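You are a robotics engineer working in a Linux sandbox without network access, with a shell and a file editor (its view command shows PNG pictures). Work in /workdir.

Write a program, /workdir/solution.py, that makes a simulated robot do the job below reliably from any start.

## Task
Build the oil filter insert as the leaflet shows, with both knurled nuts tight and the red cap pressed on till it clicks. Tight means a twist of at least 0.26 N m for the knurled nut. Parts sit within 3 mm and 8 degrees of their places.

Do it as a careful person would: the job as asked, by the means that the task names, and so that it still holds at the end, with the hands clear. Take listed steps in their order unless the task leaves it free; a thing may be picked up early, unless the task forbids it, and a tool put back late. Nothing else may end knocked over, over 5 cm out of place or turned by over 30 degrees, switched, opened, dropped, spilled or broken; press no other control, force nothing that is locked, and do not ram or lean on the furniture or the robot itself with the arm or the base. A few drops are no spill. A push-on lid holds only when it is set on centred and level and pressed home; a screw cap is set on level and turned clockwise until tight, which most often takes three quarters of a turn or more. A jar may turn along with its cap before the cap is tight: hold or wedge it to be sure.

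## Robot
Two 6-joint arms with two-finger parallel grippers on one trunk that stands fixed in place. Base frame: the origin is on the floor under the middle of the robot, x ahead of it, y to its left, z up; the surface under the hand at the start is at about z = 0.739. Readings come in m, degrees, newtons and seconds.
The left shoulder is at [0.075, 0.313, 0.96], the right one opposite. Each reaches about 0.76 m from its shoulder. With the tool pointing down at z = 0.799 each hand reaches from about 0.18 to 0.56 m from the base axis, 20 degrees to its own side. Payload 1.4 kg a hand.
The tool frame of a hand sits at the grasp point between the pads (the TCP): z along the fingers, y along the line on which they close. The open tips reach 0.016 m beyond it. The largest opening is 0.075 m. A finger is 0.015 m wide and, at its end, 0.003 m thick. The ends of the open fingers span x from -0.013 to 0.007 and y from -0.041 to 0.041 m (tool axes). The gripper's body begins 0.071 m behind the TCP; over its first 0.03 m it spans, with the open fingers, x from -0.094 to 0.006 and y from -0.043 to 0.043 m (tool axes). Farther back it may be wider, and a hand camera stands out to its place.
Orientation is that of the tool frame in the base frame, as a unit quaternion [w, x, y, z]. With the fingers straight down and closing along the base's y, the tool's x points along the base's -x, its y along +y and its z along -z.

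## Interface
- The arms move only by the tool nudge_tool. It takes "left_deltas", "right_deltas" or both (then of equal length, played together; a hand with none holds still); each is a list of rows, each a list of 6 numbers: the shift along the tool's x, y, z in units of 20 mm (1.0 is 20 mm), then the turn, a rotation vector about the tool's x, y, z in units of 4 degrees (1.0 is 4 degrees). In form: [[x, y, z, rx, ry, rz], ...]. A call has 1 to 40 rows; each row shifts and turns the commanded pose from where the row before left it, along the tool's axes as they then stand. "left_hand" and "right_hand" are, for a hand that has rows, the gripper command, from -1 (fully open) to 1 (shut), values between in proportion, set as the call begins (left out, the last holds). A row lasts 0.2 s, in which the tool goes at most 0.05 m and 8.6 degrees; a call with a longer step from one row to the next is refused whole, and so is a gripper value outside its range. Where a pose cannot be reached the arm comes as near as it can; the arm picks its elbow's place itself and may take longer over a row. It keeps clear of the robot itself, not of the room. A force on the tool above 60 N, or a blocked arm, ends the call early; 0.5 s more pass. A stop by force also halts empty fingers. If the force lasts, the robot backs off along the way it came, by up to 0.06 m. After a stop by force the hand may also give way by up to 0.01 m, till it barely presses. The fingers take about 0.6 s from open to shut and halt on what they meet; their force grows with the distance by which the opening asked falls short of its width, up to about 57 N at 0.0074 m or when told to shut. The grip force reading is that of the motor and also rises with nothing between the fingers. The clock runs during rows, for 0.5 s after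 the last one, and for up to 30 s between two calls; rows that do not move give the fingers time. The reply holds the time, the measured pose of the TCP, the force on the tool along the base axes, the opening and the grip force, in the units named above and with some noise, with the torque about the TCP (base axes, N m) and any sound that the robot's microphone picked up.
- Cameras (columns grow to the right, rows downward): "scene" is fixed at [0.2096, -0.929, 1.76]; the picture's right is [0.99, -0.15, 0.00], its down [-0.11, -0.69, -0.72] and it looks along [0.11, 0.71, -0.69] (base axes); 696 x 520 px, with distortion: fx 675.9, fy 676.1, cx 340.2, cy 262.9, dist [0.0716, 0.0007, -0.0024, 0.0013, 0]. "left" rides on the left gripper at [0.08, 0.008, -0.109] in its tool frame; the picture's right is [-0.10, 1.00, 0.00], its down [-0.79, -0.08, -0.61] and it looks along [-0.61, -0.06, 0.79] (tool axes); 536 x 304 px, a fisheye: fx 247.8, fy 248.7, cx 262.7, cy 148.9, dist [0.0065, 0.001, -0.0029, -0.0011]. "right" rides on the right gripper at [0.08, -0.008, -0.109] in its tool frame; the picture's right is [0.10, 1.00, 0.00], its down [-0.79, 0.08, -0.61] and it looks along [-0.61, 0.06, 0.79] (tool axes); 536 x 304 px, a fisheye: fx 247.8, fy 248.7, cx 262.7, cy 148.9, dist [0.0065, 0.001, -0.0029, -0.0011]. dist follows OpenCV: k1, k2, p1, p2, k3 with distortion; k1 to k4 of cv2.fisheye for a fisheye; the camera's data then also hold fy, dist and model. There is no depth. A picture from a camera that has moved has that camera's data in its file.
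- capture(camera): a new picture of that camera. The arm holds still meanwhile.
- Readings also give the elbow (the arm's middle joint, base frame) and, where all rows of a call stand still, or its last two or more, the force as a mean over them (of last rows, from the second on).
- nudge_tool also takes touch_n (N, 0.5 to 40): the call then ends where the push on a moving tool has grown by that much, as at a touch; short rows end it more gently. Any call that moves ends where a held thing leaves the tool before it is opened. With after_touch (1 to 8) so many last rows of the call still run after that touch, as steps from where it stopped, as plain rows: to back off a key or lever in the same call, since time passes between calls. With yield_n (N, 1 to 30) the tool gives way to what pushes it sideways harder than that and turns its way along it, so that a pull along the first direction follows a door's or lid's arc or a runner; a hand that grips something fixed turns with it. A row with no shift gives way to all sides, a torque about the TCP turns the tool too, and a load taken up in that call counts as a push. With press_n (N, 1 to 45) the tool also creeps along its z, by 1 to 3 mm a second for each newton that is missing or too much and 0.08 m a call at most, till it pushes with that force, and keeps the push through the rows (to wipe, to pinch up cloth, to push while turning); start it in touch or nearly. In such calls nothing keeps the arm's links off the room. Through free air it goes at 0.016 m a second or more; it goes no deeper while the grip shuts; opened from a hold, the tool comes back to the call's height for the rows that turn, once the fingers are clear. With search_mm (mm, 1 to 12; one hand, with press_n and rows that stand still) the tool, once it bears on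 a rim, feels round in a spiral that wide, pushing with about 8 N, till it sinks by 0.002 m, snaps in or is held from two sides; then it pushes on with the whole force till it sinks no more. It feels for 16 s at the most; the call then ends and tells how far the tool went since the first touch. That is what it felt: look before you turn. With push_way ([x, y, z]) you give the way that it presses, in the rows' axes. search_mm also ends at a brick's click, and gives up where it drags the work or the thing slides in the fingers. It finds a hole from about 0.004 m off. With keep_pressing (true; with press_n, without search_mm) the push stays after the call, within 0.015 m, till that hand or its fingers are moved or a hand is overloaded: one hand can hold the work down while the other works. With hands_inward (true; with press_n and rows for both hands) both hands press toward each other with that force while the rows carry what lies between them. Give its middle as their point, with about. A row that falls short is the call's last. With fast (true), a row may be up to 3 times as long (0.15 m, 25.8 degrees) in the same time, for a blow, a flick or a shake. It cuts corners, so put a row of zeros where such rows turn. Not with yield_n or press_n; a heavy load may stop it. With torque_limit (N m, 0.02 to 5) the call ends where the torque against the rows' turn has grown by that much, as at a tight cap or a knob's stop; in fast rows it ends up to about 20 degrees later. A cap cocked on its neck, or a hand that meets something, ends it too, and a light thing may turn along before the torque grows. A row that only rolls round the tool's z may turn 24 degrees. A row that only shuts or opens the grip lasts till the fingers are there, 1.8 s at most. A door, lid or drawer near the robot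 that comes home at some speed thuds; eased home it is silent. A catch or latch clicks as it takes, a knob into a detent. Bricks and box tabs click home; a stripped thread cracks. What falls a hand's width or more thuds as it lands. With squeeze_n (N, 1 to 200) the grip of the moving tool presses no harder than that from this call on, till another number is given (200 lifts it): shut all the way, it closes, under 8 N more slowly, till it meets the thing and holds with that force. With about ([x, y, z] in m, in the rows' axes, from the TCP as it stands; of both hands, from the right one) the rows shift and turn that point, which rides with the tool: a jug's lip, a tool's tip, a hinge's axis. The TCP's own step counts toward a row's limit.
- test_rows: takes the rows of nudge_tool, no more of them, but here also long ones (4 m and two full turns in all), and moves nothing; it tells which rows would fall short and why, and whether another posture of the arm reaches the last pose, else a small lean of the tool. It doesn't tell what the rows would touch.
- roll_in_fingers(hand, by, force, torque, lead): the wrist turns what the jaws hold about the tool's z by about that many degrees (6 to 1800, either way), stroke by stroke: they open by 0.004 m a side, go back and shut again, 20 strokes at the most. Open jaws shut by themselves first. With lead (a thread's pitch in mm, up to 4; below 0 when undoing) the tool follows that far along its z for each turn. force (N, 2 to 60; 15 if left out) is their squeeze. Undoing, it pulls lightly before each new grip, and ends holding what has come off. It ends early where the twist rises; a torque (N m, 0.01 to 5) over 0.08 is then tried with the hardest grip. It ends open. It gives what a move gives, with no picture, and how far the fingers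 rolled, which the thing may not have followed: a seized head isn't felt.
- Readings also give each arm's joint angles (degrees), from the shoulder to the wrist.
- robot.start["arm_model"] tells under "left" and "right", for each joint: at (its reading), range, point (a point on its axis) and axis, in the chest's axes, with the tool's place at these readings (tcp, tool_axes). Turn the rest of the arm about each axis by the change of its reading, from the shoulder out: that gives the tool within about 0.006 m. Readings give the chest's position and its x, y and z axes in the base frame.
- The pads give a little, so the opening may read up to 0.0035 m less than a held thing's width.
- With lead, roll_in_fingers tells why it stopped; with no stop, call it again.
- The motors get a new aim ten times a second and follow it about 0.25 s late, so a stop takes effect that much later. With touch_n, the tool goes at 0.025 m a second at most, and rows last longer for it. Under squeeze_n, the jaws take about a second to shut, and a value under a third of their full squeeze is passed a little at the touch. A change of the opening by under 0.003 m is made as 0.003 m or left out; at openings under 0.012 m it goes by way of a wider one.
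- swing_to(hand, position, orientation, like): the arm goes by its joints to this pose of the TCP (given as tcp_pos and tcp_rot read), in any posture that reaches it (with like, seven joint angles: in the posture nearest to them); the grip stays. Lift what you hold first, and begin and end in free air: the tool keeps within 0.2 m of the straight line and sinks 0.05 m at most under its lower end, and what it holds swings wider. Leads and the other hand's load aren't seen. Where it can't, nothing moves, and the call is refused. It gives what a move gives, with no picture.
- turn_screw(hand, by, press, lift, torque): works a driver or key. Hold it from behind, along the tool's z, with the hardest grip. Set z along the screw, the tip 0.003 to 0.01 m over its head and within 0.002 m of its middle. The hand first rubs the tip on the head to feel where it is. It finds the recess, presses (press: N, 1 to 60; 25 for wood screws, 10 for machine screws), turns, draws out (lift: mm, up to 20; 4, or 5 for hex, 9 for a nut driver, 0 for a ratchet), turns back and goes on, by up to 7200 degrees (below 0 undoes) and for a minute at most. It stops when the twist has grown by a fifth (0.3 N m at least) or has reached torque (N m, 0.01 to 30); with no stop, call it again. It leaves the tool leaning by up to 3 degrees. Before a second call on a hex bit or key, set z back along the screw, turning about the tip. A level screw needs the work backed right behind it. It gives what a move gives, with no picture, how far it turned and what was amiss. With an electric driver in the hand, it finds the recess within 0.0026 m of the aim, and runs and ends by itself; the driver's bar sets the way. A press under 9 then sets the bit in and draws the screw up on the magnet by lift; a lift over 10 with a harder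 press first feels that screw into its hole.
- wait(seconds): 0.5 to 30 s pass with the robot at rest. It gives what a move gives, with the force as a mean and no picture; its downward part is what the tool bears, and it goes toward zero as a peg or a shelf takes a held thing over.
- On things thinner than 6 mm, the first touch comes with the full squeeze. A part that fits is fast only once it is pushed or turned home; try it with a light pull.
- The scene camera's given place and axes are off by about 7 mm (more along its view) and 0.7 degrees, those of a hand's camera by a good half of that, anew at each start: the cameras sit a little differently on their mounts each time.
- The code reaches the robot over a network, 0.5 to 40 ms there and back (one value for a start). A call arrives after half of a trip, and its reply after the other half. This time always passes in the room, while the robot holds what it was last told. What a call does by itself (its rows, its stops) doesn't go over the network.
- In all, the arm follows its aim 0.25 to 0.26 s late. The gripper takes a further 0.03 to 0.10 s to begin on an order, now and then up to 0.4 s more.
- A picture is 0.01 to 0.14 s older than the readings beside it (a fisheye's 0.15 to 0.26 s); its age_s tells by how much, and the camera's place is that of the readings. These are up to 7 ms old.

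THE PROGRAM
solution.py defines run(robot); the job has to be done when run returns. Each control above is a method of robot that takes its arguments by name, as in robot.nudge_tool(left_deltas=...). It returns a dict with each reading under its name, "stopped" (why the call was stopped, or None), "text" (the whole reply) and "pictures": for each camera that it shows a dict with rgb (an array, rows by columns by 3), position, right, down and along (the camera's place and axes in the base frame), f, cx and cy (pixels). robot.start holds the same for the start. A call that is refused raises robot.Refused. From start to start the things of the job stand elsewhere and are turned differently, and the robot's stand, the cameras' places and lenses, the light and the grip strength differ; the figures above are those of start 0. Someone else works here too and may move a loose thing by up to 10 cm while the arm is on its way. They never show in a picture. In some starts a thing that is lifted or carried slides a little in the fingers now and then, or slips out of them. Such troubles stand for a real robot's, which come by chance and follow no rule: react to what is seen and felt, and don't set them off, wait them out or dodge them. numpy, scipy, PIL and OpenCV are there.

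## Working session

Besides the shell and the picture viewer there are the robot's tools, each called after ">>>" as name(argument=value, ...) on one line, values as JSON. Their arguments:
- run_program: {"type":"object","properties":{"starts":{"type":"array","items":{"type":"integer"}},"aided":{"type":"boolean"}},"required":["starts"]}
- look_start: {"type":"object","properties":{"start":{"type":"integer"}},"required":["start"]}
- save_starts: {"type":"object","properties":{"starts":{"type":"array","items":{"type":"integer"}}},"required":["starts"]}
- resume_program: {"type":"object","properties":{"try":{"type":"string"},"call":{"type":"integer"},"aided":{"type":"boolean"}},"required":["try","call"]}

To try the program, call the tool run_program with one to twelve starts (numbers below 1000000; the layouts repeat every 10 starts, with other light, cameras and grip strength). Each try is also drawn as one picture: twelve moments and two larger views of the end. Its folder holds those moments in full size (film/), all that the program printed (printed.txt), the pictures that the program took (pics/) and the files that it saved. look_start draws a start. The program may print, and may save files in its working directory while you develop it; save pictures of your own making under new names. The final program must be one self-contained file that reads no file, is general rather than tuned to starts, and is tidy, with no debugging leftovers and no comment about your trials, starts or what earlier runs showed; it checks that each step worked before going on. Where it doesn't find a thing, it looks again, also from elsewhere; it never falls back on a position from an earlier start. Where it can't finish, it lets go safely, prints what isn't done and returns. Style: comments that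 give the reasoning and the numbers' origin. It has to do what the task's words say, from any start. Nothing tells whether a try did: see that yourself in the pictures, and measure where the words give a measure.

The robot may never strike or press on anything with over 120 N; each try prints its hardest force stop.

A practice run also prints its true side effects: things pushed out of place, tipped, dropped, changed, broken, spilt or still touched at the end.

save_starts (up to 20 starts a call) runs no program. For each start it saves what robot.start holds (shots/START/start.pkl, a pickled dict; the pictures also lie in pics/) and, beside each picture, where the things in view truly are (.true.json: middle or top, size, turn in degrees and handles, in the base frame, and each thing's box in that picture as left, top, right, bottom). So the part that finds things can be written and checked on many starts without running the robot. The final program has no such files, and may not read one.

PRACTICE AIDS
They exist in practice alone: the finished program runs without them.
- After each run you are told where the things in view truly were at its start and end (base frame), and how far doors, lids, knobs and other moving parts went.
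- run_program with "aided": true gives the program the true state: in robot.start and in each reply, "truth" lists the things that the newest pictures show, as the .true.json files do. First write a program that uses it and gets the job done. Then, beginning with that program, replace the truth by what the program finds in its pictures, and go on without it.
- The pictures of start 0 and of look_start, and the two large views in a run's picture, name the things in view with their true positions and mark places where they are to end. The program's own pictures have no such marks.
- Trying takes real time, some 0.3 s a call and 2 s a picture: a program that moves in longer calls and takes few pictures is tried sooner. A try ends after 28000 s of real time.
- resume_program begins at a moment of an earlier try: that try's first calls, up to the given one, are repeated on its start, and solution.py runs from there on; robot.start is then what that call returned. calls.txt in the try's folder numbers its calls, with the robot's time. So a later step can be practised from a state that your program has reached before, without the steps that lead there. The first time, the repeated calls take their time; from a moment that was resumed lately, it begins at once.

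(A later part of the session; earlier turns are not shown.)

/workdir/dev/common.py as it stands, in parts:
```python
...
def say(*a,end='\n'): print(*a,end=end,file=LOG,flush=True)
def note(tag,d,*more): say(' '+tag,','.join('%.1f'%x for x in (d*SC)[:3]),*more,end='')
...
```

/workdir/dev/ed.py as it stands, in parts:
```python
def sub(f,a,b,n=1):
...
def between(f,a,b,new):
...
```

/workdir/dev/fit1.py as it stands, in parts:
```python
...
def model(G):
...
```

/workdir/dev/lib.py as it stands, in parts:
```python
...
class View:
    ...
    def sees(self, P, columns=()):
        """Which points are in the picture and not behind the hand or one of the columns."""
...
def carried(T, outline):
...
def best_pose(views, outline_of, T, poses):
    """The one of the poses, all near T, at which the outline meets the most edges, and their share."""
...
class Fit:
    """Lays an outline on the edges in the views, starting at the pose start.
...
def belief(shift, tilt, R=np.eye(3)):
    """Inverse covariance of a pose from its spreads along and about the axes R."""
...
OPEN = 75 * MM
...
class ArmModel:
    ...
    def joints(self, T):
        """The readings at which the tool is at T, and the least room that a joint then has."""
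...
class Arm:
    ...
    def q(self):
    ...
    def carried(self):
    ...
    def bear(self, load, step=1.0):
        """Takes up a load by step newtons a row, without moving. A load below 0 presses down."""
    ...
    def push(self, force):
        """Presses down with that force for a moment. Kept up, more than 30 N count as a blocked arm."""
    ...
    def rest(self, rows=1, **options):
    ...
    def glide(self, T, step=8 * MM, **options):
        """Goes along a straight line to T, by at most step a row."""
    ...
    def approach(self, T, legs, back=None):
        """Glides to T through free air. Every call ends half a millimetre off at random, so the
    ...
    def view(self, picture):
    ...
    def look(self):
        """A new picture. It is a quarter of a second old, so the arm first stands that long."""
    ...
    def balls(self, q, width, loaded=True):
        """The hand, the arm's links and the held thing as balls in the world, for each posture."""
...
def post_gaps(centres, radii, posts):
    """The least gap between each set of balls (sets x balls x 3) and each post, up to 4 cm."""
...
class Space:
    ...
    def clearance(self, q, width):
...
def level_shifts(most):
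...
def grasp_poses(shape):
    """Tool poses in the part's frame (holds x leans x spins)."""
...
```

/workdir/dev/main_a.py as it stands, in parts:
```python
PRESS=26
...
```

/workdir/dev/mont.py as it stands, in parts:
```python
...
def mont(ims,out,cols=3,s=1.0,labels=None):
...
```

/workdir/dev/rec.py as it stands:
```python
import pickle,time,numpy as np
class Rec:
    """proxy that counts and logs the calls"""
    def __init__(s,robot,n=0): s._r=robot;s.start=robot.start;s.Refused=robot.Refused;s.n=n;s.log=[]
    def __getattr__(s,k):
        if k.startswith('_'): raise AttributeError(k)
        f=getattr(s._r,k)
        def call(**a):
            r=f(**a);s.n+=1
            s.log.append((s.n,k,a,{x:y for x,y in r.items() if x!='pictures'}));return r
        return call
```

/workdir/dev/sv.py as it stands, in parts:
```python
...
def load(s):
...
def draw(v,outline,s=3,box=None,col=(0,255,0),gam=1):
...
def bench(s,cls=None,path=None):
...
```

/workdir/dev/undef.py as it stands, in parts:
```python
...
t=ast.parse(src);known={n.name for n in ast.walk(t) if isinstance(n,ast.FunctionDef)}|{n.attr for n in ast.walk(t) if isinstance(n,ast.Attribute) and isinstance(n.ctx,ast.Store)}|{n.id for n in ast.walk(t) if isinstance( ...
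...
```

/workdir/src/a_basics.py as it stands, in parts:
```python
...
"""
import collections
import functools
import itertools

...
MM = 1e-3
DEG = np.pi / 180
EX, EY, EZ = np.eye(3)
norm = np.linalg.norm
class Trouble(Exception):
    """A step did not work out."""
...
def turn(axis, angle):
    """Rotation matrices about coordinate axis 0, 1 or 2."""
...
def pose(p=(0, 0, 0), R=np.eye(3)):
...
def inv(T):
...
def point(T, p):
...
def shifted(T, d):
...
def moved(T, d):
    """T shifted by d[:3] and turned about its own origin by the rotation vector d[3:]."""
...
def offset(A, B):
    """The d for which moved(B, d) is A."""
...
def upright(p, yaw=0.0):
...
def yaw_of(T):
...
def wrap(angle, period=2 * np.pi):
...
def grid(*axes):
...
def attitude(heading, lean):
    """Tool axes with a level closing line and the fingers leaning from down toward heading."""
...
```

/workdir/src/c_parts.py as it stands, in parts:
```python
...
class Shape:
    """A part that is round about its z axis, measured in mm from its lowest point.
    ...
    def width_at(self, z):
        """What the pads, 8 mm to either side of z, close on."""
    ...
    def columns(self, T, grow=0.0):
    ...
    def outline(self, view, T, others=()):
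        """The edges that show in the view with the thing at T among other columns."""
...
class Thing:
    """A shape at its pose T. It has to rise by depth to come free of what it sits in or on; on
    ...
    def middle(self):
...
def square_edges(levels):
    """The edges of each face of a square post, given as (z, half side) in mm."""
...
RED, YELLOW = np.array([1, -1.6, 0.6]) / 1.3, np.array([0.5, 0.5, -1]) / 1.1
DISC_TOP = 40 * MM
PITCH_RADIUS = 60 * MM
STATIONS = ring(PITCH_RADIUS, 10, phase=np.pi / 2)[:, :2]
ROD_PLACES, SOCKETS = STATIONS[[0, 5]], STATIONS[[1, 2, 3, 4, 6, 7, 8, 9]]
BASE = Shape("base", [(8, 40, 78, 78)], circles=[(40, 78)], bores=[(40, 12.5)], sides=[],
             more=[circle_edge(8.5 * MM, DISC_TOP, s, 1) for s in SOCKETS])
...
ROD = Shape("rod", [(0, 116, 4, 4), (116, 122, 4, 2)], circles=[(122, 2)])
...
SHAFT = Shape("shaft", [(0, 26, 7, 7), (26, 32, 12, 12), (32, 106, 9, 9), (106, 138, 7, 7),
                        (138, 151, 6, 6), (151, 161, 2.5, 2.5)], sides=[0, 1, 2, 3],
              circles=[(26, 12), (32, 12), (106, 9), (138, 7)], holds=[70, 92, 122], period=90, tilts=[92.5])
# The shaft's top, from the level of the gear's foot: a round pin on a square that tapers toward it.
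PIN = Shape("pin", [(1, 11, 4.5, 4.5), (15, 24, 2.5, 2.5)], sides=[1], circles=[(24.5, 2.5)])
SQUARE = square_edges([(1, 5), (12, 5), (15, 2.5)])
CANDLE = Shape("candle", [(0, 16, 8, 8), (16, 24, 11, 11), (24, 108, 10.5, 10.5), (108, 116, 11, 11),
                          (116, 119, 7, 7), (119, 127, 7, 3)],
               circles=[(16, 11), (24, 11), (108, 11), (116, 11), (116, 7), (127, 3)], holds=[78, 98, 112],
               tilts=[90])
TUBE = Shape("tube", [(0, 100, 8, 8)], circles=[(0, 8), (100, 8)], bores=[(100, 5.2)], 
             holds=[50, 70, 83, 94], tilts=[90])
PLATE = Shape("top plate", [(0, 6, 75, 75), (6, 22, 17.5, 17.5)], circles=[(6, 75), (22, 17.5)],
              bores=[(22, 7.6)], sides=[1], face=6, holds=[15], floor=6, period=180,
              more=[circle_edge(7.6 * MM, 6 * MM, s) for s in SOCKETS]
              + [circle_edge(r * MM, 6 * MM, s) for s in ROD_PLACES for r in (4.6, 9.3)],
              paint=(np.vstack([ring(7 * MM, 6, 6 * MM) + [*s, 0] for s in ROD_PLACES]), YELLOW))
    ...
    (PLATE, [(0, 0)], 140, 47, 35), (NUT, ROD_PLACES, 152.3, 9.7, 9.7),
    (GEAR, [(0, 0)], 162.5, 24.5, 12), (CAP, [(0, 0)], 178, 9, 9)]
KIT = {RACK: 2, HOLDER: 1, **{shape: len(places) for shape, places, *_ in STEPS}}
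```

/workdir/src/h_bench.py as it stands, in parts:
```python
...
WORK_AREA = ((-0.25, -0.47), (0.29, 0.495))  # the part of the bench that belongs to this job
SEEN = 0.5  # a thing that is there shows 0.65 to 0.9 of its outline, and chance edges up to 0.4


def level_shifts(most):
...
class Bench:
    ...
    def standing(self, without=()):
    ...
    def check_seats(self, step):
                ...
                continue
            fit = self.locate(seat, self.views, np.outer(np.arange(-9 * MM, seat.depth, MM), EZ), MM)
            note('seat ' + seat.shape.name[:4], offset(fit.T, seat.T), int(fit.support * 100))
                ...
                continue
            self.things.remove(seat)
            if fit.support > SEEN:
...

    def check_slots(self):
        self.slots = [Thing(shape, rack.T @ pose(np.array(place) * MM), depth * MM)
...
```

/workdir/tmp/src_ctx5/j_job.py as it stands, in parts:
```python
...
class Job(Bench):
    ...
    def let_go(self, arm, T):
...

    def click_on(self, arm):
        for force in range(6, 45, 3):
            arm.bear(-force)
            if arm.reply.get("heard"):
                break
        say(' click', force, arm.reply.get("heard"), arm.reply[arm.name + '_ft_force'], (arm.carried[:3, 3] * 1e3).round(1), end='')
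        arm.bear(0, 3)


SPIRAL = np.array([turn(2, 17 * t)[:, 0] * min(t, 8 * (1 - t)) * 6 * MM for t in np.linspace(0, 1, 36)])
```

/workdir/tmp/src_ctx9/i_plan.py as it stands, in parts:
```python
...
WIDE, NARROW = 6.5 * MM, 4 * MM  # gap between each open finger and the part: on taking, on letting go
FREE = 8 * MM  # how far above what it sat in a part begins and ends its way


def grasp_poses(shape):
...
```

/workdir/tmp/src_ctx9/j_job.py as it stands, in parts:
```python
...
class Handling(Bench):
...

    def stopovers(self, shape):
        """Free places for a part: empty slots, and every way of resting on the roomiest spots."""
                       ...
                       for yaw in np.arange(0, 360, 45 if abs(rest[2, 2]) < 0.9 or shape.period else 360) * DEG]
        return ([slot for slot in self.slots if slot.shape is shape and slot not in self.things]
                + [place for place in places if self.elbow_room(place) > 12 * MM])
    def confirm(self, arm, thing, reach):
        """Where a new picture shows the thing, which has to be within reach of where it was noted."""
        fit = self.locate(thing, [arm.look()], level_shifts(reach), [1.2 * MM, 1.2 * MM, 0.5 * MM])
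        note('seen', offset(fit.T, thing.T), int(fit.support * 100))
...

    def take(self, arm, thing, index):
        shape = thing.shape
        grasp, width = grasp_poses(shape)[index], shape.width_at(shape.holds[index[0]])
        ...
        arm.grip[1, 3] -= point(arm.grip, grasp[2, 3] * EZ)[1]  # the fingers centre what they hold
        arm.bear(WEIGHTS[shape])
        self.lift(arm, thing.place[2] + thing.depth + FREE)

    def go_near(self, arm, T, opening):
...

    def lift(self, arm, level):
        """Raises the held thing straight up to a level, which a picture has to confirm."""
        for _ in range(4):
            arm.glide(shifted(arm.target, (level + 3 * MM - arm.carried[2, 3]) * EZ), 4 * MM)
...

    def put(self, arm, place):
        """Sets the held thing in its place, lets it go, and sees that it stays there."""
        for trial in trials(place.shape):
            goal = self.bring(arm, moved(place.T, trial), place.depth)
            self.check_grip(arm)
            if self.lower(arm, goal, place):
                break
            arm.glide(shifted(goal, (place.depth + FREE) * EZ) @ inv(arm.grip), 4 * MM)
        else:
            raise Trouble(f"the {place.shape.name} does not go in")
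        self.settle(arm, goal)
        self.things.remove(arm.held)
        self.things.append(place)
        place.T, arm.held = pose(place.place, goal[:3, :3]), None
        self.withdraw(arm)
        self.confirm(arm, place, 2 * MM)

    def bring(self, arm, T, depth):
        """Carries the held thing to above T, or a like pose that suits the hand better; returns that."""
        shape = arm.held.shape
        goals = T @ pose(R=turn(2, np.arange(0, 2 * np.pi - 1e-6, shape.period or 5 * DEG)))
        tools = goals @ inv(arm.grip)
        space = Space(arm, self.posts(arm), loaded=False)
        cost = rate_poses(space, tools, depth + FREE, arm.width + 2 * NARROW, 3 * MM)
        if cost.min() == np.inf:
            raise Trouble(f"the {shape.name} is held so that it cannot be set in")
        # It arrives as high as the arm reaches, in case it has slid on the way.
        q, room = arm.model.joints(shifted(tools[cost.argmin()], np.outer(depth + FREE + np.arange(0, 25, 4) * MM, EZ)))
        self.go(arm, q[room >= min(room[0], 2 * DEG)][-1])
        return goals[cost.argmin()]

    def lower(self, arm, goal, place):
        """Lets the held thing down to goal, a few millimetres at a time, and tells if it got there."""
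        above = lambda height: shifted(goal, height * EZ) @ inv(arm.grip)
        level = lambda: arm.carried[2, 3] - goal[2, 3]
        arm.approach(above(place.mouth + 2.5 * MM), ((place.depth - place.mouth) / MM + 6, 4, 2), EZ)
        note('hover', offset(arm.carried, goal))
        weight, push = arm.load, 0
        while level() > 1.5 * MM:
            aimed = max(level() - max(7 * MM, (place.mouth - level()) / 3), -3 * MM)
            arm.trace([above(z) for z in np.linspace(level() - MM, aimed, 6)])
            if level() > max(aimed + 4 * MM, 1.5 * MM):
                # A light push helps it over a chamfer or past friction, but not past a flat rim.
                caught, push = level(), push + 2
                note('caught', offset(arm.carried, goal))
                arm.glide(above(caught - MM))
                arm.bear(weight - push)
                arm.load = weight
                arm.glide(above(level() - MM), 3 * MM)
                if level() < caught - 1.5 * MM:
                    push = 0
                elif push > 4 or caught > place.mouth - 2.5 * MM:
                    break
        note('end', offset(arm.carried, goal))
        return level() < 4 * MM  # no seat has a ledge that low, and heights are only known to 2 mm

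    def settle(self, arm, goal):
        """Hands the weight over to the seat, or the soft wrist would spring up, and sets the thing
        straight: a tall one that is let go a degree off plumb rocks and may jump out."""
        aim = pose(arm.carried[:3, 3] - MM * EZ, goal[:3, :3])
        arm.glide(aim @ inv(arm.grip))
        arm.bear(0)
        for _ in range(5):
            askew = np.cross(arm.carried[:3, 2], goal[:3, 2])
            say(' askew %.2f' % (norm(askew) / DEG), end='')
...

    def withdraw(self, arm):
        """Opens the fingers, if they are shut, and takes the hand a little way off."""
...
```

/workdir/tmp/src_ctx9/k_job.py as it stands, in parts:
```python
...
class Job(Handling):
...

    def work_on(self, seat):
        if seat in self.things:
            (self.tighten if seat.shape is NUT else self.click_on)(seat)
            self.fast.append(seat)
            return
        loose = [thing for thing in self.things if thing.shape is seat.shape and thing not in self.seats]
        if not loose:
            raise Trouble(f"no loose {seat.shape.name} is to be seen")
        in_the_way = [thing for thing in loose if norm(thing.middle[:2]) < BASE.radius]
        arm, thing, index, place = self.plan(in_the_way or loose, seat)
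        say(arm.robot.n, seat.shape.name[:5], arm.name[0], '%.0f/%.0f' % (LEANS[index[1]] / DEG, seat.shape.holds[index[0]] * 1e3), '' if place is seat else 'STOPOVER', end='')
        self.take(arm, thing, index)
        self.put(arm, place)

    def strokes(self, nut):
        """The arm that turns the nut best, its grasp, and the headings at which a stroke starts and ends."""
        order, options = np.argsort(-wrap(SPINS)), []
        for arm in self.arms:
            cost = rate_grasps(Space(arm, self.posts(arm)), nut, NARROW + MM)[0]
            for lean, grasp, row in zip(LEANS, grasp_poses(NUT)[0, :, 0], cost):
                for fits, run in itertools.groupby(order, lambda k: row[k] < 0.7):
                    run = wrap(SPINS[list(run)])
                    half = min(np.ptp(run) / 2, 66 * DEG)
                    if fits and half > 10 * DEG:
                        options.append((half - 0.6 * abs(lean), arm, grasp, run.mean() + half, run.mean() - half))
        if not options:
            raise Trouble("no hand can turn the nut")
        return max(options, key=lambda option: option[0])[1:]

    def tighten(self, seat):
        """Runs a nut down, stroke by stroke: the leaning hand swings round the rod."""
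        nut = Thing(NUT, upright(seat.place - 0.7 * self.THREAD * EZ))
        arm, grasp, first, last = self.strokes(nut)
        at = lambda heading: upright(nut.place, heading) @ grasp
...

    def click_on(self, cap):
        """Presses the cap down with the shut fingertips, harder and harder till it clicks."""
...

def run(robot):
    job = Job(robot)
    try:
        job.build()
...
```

```bash
cd /workdir/dev; cat > t68.py <<'E'
from sv import *
import sys
D=ck.load('../tmp/sq.pkl',vars(lib))
for mode in range(3):
    P=Shape('pin',[(15,24.5,2.5,2.5)],circles=[(24.5,2.5)] if mode==2 else [],sides=[0] if mode else [])
    E=[];M=[];R=[];S=[];ims=[]
    for name,v,held,yaw in D:
        col=held[0].columns(held[1],MM) if held else np.zeros((0,8))
        def o(v,T):
            e=carried(T,SQUARE);e=e[((v.eye-e[:,:3])*e[:,6:9]).sum(1)>0];return np.vstack([e[v.sees(e[:,:3],np.vstack([col,P.columns(T)]))],P.outline(v,T,col)])
        c2=np.vstack([col,SHAFT.columns(pose(.024*EZ),MM)]+[NUT.columns(pose([*p,.143]),MM) for p in ROD_PLACES])
        T0=pose(.140*EZ);o0=lambda v,T:PLATE.outline(v,T,c2)
        T1=best_pose([v],o0,T0,shifted(T0,level_shifts(3*MM)))[0]
        T1=Fit([v],o0,T1,belief([1.2*MM,1.2*MM,.5*MM],[2e-3,2e-3,5*DEG]),windows=(3,2,1.5,1.5)).T
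        prior=belief([.4*MM,.4*MM,.2*MM],[2e-3,2e-3,3*DEG]);t=time.time()
        F={r:[Fit([v],o,upright(T1[:3,3]+(22.5+r)*MM*EZ,y*DEG),prior,windows=(2,1.5)) for y in range(0,90,6)] for r in(0,9,-9)}
        fs=F[0];f=max(fs,key=lambda f:f.support);e=lambda f:wrap(yaw_of(f.T)/DEG-yaw,90)
        M.append(max([f.support for f in fs if abs(e(f))<5]+[0])-max(f.support for f in fs if abs(e(f))>7))
        R.append([f.support-max(g.support for g in F[r]) for r in(9,-9)]);S.append(f.support)
        E.append(e(f));ims.append(draw(v,o(v,f.T),4,(44,54)))
    I=lambda x:np.round(np.array(x)*100).astype(int)
    print(mode,np.round(E).astype(int),I(M),'\n',I(R).T,I(S),time.time()-t)
mont(ims,'../tmp/m.png',7,labels=[d[0] for d in D])
E
python3 t68.py
```

```text
0 [ 0 -1  1 -2  1 -1 -2  0 -1 -1 -1 -4  2  4  0  1 -1  1  0] [24 14 30 16 14 27 28 30 26 18 20 17 12 22 11  9 25 31 24] 
 [[29 35 33 36  8 20 40 35 30 17 20 21  7 10 14 22 42 36 29]
 [39 35 37 23 12 33 35 25 30 20 11 10 16 16 22 20 37 39 31]] [68 71 70 71 66 68 77 71 71 59 65 64 62 70 68 60 74 76 70] 0.1296553611755371
1 [-1 -1  2 -2  1  3 -2  0 -1  0 -1 -4  2  4  0  2 -1  1  0] [24 23 29 15 14 27 26 29 29 15 19 17 11 22 11 13 13 28 23] 
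 [[29 37 35 37  6 21 41 37 31 16 19 21  7 10 13 26 40 37 31]
 [38 36 40 24 12 37 36 27 27 19 13 10 17 17 23 23 35 37 33]] [69 72 72 72 65 69 78 72 71 60 64 63 62 70 68 62 73 76 70] 0.14867734909057617
2 [-1 -1  2 -2  3  3 -2  0 -3  0 -1 -4  2  4  0  2 -1  0 -1] [24 21 25 14 11 25 26 26 25 16 19 17 11 22 11 10 15 23 18] 
 [[28 37 35 35  3 23 37 31 27 23 19 21  7 10 13 26 35 32 30]
 [36 32 37 20  8 37 42 23 24 17 13  8 17 17 22 22 32 34 29]] [67 69 70 70 62 69 76 69 68 58 64 63 62 70 68 60 68 71 68] 0.1532735824584961
```

```bash
cd /workdir; cat > /tmp/e2.py <<'E'
import sys;sys.path.insert(0,'/workdir/dev')
from ed import *
between('src/c_parts.py',"# The shaft's top, from the level",'CANDLE = Shape(','''SQUARE = square_edges([(1, 5), (12, 5), (15, 2.5)])  # the shaft's, from the level of the gear's foot
''')
sub('src/c_parts.py','DISC_TOP = 40 * MM\n','DISC_TOP, CAP_LEVEL = 40 * MM, 178 * MM\n')
sub('src/c_parts.py','(CAP, [(0, 0)], 178, 9, 9)','(CAP, [(0, 0)], CAP_LEVEL / MM, 9, 9)')
sub('src/a_basics.py','import collections\n','import collections\nimport contextlib\n')
between('src/h_bench.py','''            fit = self.locate(seat, self.views, np.outer''','''            self.things.remove(seat)''','''            fit = self.locate(seat, self.views, np.outer(np.arange(-10 * MM, seat.depth + 3 * MM, MM), EZ), MM)
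            note('seat ' + seat.shape.name[:4], offset(fit.T, seat.T), int(fit.support * 100))
            high = fit.T[2, 3] - seat.place[2]
            if fit.support > SEEN and seat.shape is CAP:
                self.raise_top(high)
            if fit.support > SEEN and fit.T[2, 3] - seat.place[2] < 4 * MM:
                there.append(seat)
                continue
''')
sub('src/h_bench.py','''    def check_slots(self):''','''    def raise_top(self, rise):
        """The seats of gear and cap ride on the shaft, which may leap and stick in the plate."""
        for seat in self.seats[-2:]:
            seat.T = shifted(seat.T, rise * EZ)

    def sight_square(self, view):
        """Sees how the loose shaft is turned, and whether it sticks 9 mm high, for the gear's seat."""
        plate, gear = (next(seat for seat in self.seats if seat.shape is shape) for shape in (PLATE, GEAR))
        hub = point(self.locate(plate, [view], level_shifts(3 * MM), NEAR).T, PLATE.height * EZ)
        held = self.columns(self.standing())

        def outline(view, T):
            edges, pin = carried(T, SQUARE), np.r_[point(T, 15 * MM * EZ), EZ, 9.5 * MM, 2.5 * MM]
            facing = ((view.eye - edges[:, :3]) * edges[:, 6:9]).sum(1) > 0
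            return edges[facing & view.sees(edges[:, :3], np.vstack([held, pin]))]

        prior = belief([0.4 * MM, 0.4 * MM, 0.2 * MM], [1e-4, 1e-4, 3 * DEG])
        fit = max((Fit([view], outline, upright(hub + rise * MM * EZ, yaw_of(gear.T) + yaw * DEG), prior, windows=(2, 1.5))
                   for rise, yaw in grid([0.5, 9.5], np.arange(-42, 43, 6))), key=lambda fit: fit.support)
        note('square', offset(fit.T, gear.T), round(offset(fit.T, gear.T)[5] / DEG), int(fit.support * 100))
        self.raise_top(fit.T[2, 3] - gear.place[2])
        gear.T = fit.T

    def check_slots(self):''')
sub('src/h_bench.py','''chance edges up to 0.4
''','''chance edges up to 0.4
NEAR = [1.2 * MM, 1.2 * MM, 0.5 * MM]  # how far a thing may seem to be off when it is seen anew from near by
''')
f='src/j_job.py'
sub(f,'level_shifts(reach), [1.2 * MM, 1.2 * MM, 0.5 * MM])','level_shifts(reach), NEAR)')
between(f,'    def stopovers','        return ([slot for slot','''    def roomy_spots(self):
        """The spot with the most room in each third of the bench's near half."""
        spots = grid(np.arange(-0.22, 0, 0.01), np.arange(-0.39, 0.39, 0.01), [0.0]).reshape(-1, 3, 26, 3)
        posts = np.vstack([t.shape.posts(t.T) for t in self.standing()])
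        return [third[post_gaps(third, np.array([60 * MM]), posts).min(1).argmax(), 0]
                for third in spots.swapaxes(0, 1).reshape(3, -1, 1, 3)]

    def stopovers(self, shape):
        """Free places for a part: empty slots, and every way of resting on the roomy spots."""
        places = [Thing(shape, upright(spot, yaw) @ rest) for spot in self.roomy_spots() for rest in shape.rests
                  for yaw in np.arange(0, 360, 45 if abs(rest[2, 2]) < 0.9 or shape.period else 360) * DEG]
''')
sub(f,'''    def take(self, arm, thing, index):
''','''    def grasp(self, arm, thing, index):
        """Shuts the fingers on a thing where it is."""
''')
sub(f,'''        arm.bear(WEIGHTS[shape])
        self.lift(arm, thing.place[2] + thing.depth + FREE)
''','')
sub(f,'''    def lift(self, arm, level):
        """Raises the held thing straight up to a level, which a picture has to confirm."""
''','''    def lift(self, arm):
        """Raises the held thing straight up till a picture shows that it is free."""
        level = arm.held.place[2] + arm.held.depth + FREE
        arm.bear(WEIGHTS[arm.held.shape])
''')
between(f,'    def put(self','    def bring','''    def put(self, arm, place):
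        """Sets the held thing in its place. Where it does not enter, it is tried on a spiral out to 4 mm."""
        for k in range(10):
            goal, seated = self.line_up(arm, place, turn(2, 2.4 * k)[:, 0] * np.sqrt(k) * 1.3 * MM), False
            try:
                seated = self.lower(arm, goal, place)
            finally:
                if arm.held and not seated:
                    arm.glide(shifted(goal, (place.depth + FREE) * EZ) @ inv(arm.grip), BRISK)
            if seated:
                self.settle(arm, goal)
                self.things.remove(arm.held)
                self.things.append(place)
                place.T, arm.held = pose(place.place, goal[:3, :3]), place
                return
        raise Trouble(f"the {place.shape.name} does not go in")

    def line_up(self, arm, place, shift):
        """Brings the held thing over its place, and anew if pictures from there call for another pose."""
        for _ in range(3):
            goal, noted = self.bring(arm, shifted(place.T, shift), place.depth), place.T
            planned = goal @ inv(arm.grip)
            self.check_grip(arm)
            if place.shape is GEAR and place in self.seats:
                self.sight_square(arm.look())
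            goal = moved(goal, offset(place.T, noted))
            change = offset(goal @ inv(arm.grip), planned)
            if norm(change[:3]) < 3 * MM and norm(change[3:]) < 2.5 * DEG:
                break
        return goal

''')
between(f,'    def lower(self','        for _ in range(5):\n            askew','''    def lower(self, arm, goal, place):
        """Lets the held thing down to goal, and tells if it got there. A short first stride shows
        whether it enters. All strides are brisk, since the loose shaft leaps if it is scraped for long."""
        above = lambda height: shifted(goal, height * EZ) @ inv(arm.grip)
        level = lambda: arm.carried[2, 3] - goal[2, 3]
        arm.approach(above(place.mouth + 3 * MM), ((place.depth - place.mouth) / MM + 6, 4, 2), EZ)
        note('hover', offset(arm.carried, goal))
        weight, aimed = arm.load, place.mouth - 9 * MM
        while True:
            expected = max(min(level() - 6 * MM, place.mouth - 4 * MM), 3 * MM)
            arm.glide(above(max(aimed, -2 * MM)), BRISK)
            if level() > expected:
                # A light push helps it over a chamfer or past friction, but not past a flat rim.
                note('caught', offset(arm.carried, goal))
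                arm.glide(above(level() - 2 * MM), BRISK)
                arm.bear(weight - 3, 2)
                arm.load = weight
            if not 3 * MM < level() <= expected:
                break
            aimed = level() - 2 * BRISK
        if 4 * MM < level() < place.mouth - 4 * MM:
            self.check_grip(arm)  # it may have slid down ahead of the fingers
        note('end', offset(arm.carried, goal))
        return level() < 6 * MM  # no seat has a ledge that low

    def settle(self, arm, goal):
        """Hands the weight over to the seat, or the soft wrist would spring up, and sets the thing
        straight: a tall one that is let go a degree off plumb rocks and may jump out."""
        arm.bear(0, 2)
        aim = pose(arm.carried[:3, 3] - MM * EZ, goal[:3, :3])
        arm.glide(aim @ inv(arm.grip), BRISK)
''')
between(f,'    def withdraw(self',None,'''    def let_go(self, arm):
        """Lets the held thing go, and sees that it stays in its place."""
        thing, arm.held = arm.held, None
        self.withdraw(arm)
        self.confirm(arm, thing, 2 * MM)

    def withdraw(self, arm):
        """Opens the fingers, if they are shut, and takes the hand a little way off."""
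        if arm.load:
            arm.bear(0, 3)
        if arm.opening == 0:
            arm.rest(4, opening=min(arm.width + 2 * NARROW + 2 * MM, OPEN))
        arm.glide(way_out(self.space(arm), arm.tool, arm.opening))

    def set_aside(self, arm):
        """Lets the held thing down on a roomy spot just as it hangs. It has to be looked for anew."""
        stand = arm.model.stand[:3, 3]
        spot = min(self.roomy_spots(), key=lambda spot: abs(spot[1] - stand[1]))
        T = pose(spot, attitude(np.arctan2(spot[1] - stand[1], spot[0] - stand[0]), 20 * DEG))
        centres, radii = arm.balls(arm.model.joints(T)[0], arm.width)
        T = shifted(T, -(centres[:, 2] - radii).min() * EZ)
        self.go(arm, arm.model.joints(shifted(T, 30 * MM * EZ))[0])
        arm.glide(T, 4 * MM)
        self.things.remove(arm.held)
        arm.held = None
        self.withdraw(arm)

    def free_hands(self):
        """Puts back what a hand holds, and takes both hands off the work."""
        for arm in self.arms:
            if arm.held:
                with contextlib.suppress(Trouble):
                    self.put(arm, arm.held)
                    self.let_go(arm)
            if arm.held:
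                self.set_aside(arm)
            elif self.space(arm).clearance(arm.q, arm.width) < 8 * MM:
                self.withdraw(arm)
''')
sub('src/i_plan.py','''ends its way
''','''ends its way
BRISK = 12 * MM  # a row's step where a part slides in its seat
''')
f='src/k_job.py'
between(f,'    def work_on','    def strokes','''    def work_on(self, seat):
        if seat.shape is NUT and seat in self.things:
            self.tighten(seat)
            self.fast.append(seat)
            return
        if seat in self.things:
            arm, _, index, _ = self.plan([seat], seat)
            self.grasp(arm, seat, index)
        else:
            arm = self.fetch(seat)
        if seat.shape is CAP and arm.held is seat:
            self.click_on(arm)
            self.fast.append(seat)
        else:
            self.let_go(arm)

    def fetch(self, seat):
        """Sets a part in the seat, or down on its way there; returns the arm, which still holds it."""
        loose = [thing for thing in self.things if thing.shape is seat.shape and thing not in self.seats]
        if not loose:
            raise Trouble(f"no loose {seat.shape.name} is to be seen")
        in_the_way = [thing for thing in loose if norm(thing.middle[:2]) < BASE.radius]
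        arm, thing, index, place = self.plan(in_the_way or loose, seat)
        say(arm.robot.n, seat.shape.name[:5], arm.name[0], '%.0f/%.0f' % (LEANS[index[1]] / DEG, seat.shape.holds[index[0]] * 1e3), '' if place is seat else 'STOPOVER', end='')
        self.fast = [other for other in self.fast if other is not seat]
        self.grasp(arm, thing, index)
        self.lift(arm)
        for listener in self.arms:
            listener.heard = ""
        self.put(arm, place)
        return arm

''')
between(f,'    def click_on','\n\ndef run(robot)','''    def click_on(self, arm):
        """Presses the held cap on, harder each time till it clicks, and lets it go. The fingers keep
        it level. The same push frees a shaft that sticks in the plate."""
        cap, home = arm.held, False
        try:
            arm.bear(-6, 2)
            for force in (22, 36, 48, 48):  # a push fit takes up to 38 N, and the links' give costs a tenth
                arm.push(force)
                self.raise_top(arm.carried[2, 3] + 2 * MM - cap.place[2])  # pads and links give by that much
                note(str(force), offset(arm.carried, pose(CAP_LEVEL * EZ)), arm.heard)
                home = any("snap" in listener.heard for listener in self.arms) and cap.place[2] < CAP_LEVEL + 4 * MM
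                arm.glide(shifted(cap.T, -2 * MM * EZ) @ inv(arm.grip))
                if home and force > PRESS:
                    self.raise_top(CAP_LEVEL - cap.place[2])
                    break
        finally:
            self.let_go(arm)
        if not home:
            raise Trouble("the cap did not click")
''')
E
python3 /tmp/e2.py; cat dev/main_a.py; dev/build.sh main_a.py; cat dev/t42.py
```

```text
PRESS=26
def TIP(arm,force):
    if force%8!=3: return ''
    b=JOB[0];cap=b.seats[-1];v=arm.look();t=Thing(CAP,upright(point(arm.tool,FINGERTIP)-CAP.height*EZ));th=b.things;b.things=b.fixed
    f=b.locate(t,[v],level_shifts(7*MM),[2*MM,2*MM,.2*MM]);b.things=th
    return '[%.1f,%.1f %d]'%(*(t.place-f.T[:3,3])[:2]*1e3,f.support*100)
def TIP(arm,force,f=TIP):
    try: return f(arm,force)
    except Exception as e: return repr(e)
1986 solution.py
ATTR? fit any 1493
"""offline: stock + plan for old first checkpoints"""
from sv import *
import sys,glob
N=[]
lib.note=lambda tag,d,*m:N.append((tag,*m));lib.say=lambda *a,**k:None
def old(s):
    f=sorted(glob.glob('../runs/022_start%s/ck*.pkl'%s),key=os.path.getsize)[-1];b=bench(0,Job,f)
    b.fixed=b.things[:4];b.things=list(b.fixed);b.fast=[];b.slots=[]
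    b.seats=[Thing(shape, upright([*place, foot * MM]), depth * MM, mouth * MM) for shape, places, foot, depth, mouth in STEPS for place in places];return b
if __name__=='__main__':
  for s in sys.argv[1:]:
    b=old(s);t=time.time();N.clear();b.take_stock(None);t1=time.time()-t;pres=[n[1] for n in N];th=list(b.things);ab=[]
    for sh in(BUSH,SHAFT,CANDLE,TUBE): N.clear();b.things=list(th);b.check_seats(sh);ab+=[max(n[1] for n in N)]
    b.things=th;out=[];t=time.time()
    for seat in b.seats:
        arm,x,i,pl=b.plan([t for t in b.things if t.shape is seat.shape and t not in b.seats],seat)
        out.append('%s%.0f/%.0f%s'%(arm.name[0],LEANS[i[1]]/DEG,seat.shape.holds[i[0]]*1e3,'' if pl is seat else '!!'));b.things.remove(x);b.things.append(seat)
    print(s,'%.0fs %.0fs'%(t1,time.time()-t),[k.name for k in KIT if b.lacking(k)],'present',min(pres),'absent',ab,*out)
```

```bash
cd /workdir; cat > /tmp/e3.py <<'E'
import sys;sys.path.insert(0,'/workdir/dev')
from ed import *
f='src/j_job.py'
sub(f,'arm.glide(above(max(aimed, -2 * MM)), BRISK)','arm.glide(above(aimed if aimed > 4 * MM else -2 * MM), BRISK)')
sub(f,'''                    self.put(arm, arm.held)
                    self.let_go''','''                    if arm.held not in self.seats:
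                        self.put(arm, arm.held)
                    self.let_go''')
f='src/k_job.py'
between(f,'        cap, home = arm.held','\n\ndef run(robot)','''        cap, give = arm.held, 2 * MM  # of pads and links, under the 6 N that keep the cap down in between
        arm.bear(-6, 2)
        for force in (22, 36, 48, 48):  # a push fit takes up to 38 N, and the links' give costs a tenth
            arm.push(force)
            self.raise_top(arm.carried[2, 3] + give - cap.place[2])
            note(str(force), offset(arm.carried, pose(CAP_LEVEL * EZ)), arm.heard)
            arm.glide(shifted(cap.T, -give * EZ) @ inv(arm.grip))
            if any("snap" in listener.heard for listener in self.arms) and cap.place[2] < CAP_LEVEL + 4 * MM and force > PRESS:
                self.raise_top(CAP_LEVEL - cap.place[2])
                return self.let_go(arm)
        raise Trouble("the cap did not click")
''')
E
python3 /tmp/e3.py; echo "PRESS=40" > dev/main_a.py; sed -i '/^def TIP/d' dev/common.py; dev/build.sh main_a.py; cd dev; cat > t69.py <<'E'
"""offline plan for run 033 layouts with gaps to shaft / candles / rods"""
from sv import *
import sys,glob
lib.note=lambda *a:None;lib.say=lambda *a,**k:None
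def first(s): return bench(0,Job,min(glob.glob('../runs/033_start%s/ck*.pkl'%s),key=lambda f:int(f.split('/ck')[-1][:-4])))
if __name__=='__main__':
  for s in sys.argv[1:]:
    b=first(s);out=[];t=time.time()
    for seat in b.seats:
        arm,x,i,pl=b.plan([t for t in b.things if t.shape is seat.shape and t not in b.seats],seat)
        sh=seat.shape;arm.held,arm.grip=x,inv(grasp_poses(sh)[i]);arm.width=sh.width_at(sh.holds[i[0]]);b.go=lambda *a:None
        T=b.bring(arm,seat.T,seat.depth)@inv(arm.grip);arm.held=None;q=arm.model.joints(T)[0];c,r=arm.balls(q[None],arm.width+2*NARROW)
        g=[min([post_gaps(c,r,t.shape.posts(t.T)).min() for t in b.things if t.shape in k and t is not x]+[.04])*1e3 for k in([SHAFT],[CANDLE],[ROD,TUBE])]
        out.append('%s%.0f/%.0f%s(%s)'%(arm.name[0],LEANS[i[1]]/DEG,sh.holds[i[0]]*1e3,'' if pl is seat else '!!',''.join('%s%.0f'%(k,v) for k,v in zip('scr',g) if v<5)));b.things.remove(x);b.things.append(seat);arm.width=OPEN
    print(s,'%.0fs'%(time.time()-t),' '.join(out).replace('()',''))
E
(python3 t69.py 30 31 32 33 34 & python3 t69.py 35 36 37 38 39; wait)
```

```text
1973 solution.py
ATTR? fit any 1493
35 9s l35/23(r5) l35/92 l45/112 r40/78(c3) l40/98 r35/98 l25/78(r4) r25/78(r4) r25/78(c4) r20/112 l55/70(c4) l55/94(c4) r40/15 l35/9 r30/9 r35/8 r35/8
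36 8s l35/23(r5) l45/70 l50/98 r45/98 l40/98 r40/98 l30/78 r25/78(r4) r30/78 l40/98(c3) l50/70(c4) l55/94(c3) r40/15 l35/9 r35/9 r40/8 l40/8
37 8s l15/23(r3) l25/92 l30/78 l35/112(c3) l20/98(c5) r40/98 l15/78 l15/78(r3) r30/78(c4) l35/98(c3) l25/83(c4) l35/70(c3) r50/15 l15/9 l30/9 l35/8 l25/8
38 9s l20/23(r3) l25/92 l35/78 r35/78(c3) l30/98(c4) r25/98(c4) l15/78 l25/78 r20/78(c3) l20/98(c3) l45/70(c3) l45/83(c5) r30/15 l25/9 r20/9 r30/8 r30/8
39 7s l35/23(r3) l40/92 l45/98 r45/98 l40/98 r35/98(c4) r25/78 l40/78 l30/98(c4) l40/98(c4) l50/70(c3) l60/94(c4) r35/15 l35/9 r30/9 r35/8 r40/8
30 10s l15/23(r3) l25/92 l30/78 r40/98(c4) l20/98(c4) r30/98 l15/78(r4) l20/78(r4) r20/78(c5) r15/98(c3) l35/70(c4) l40/83(c5) r35/15 l20/9 r30/9 l25/8 l25/8
31 7s l35/23 l40/92 l50/112 r50/112(c4) l40/98 r40/98 l30/78 r30/78 l30/98(c4) l30/112(c3) l55/70(c3) l55/94(c3) r45/15 l35/9 r35/9 r45/8 l45/8
32 8s l25/23(r4) l30/92 l40/78 r50/98 l30/98(c4) r45/98(r4) l20/78(r3) l25/78 r35/78 l20/98(c4) l50/70(c4) l45/83(c3) r45/15 l25/9 r40/9 l35/8 l35/8
33 9s l15/23(r4) l25/92 l15/78 l20/98(c3) l15/98(c4) l20/98(c4r3) l20/78(r5) l25/78(r4) r35/78 l30/98(c4) l15/83 l25/83(c3) r45/15 l15/9 r35/9 l15/8 l15/8
34 10s l20/23(r3) l25/92 l30/78 r35/98(c3) l25/98(c3) r25/98 l15/78(r4) l20/78 r20/78(c3) r15/98(c3) l25/83(c3) l40/83(c3) r30/15 l20/9 r20/9 l25/8 l25/8
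```

```bash
cd /workdir; wc -l src/*.py solution.py; cat tmp/resume.txt; ls
```

```text
   179 src/a_basics.py
   276 src/b_vision.py
   192 src/c_parts.py
    49 src/d_hand.py
   118 src/e_model.py
   209 src/f_arm.py
   118 src/g_space.py
   312 src/h_bench.py
    80 src/i_plan.py
   229 src/j_job.py
   165 src/k_job.py
  1973 solution.py
  3900 total
034_start33/ck256
__pycache__
dev
pics
runs
shots
solution.py
src
start0
tmp
```

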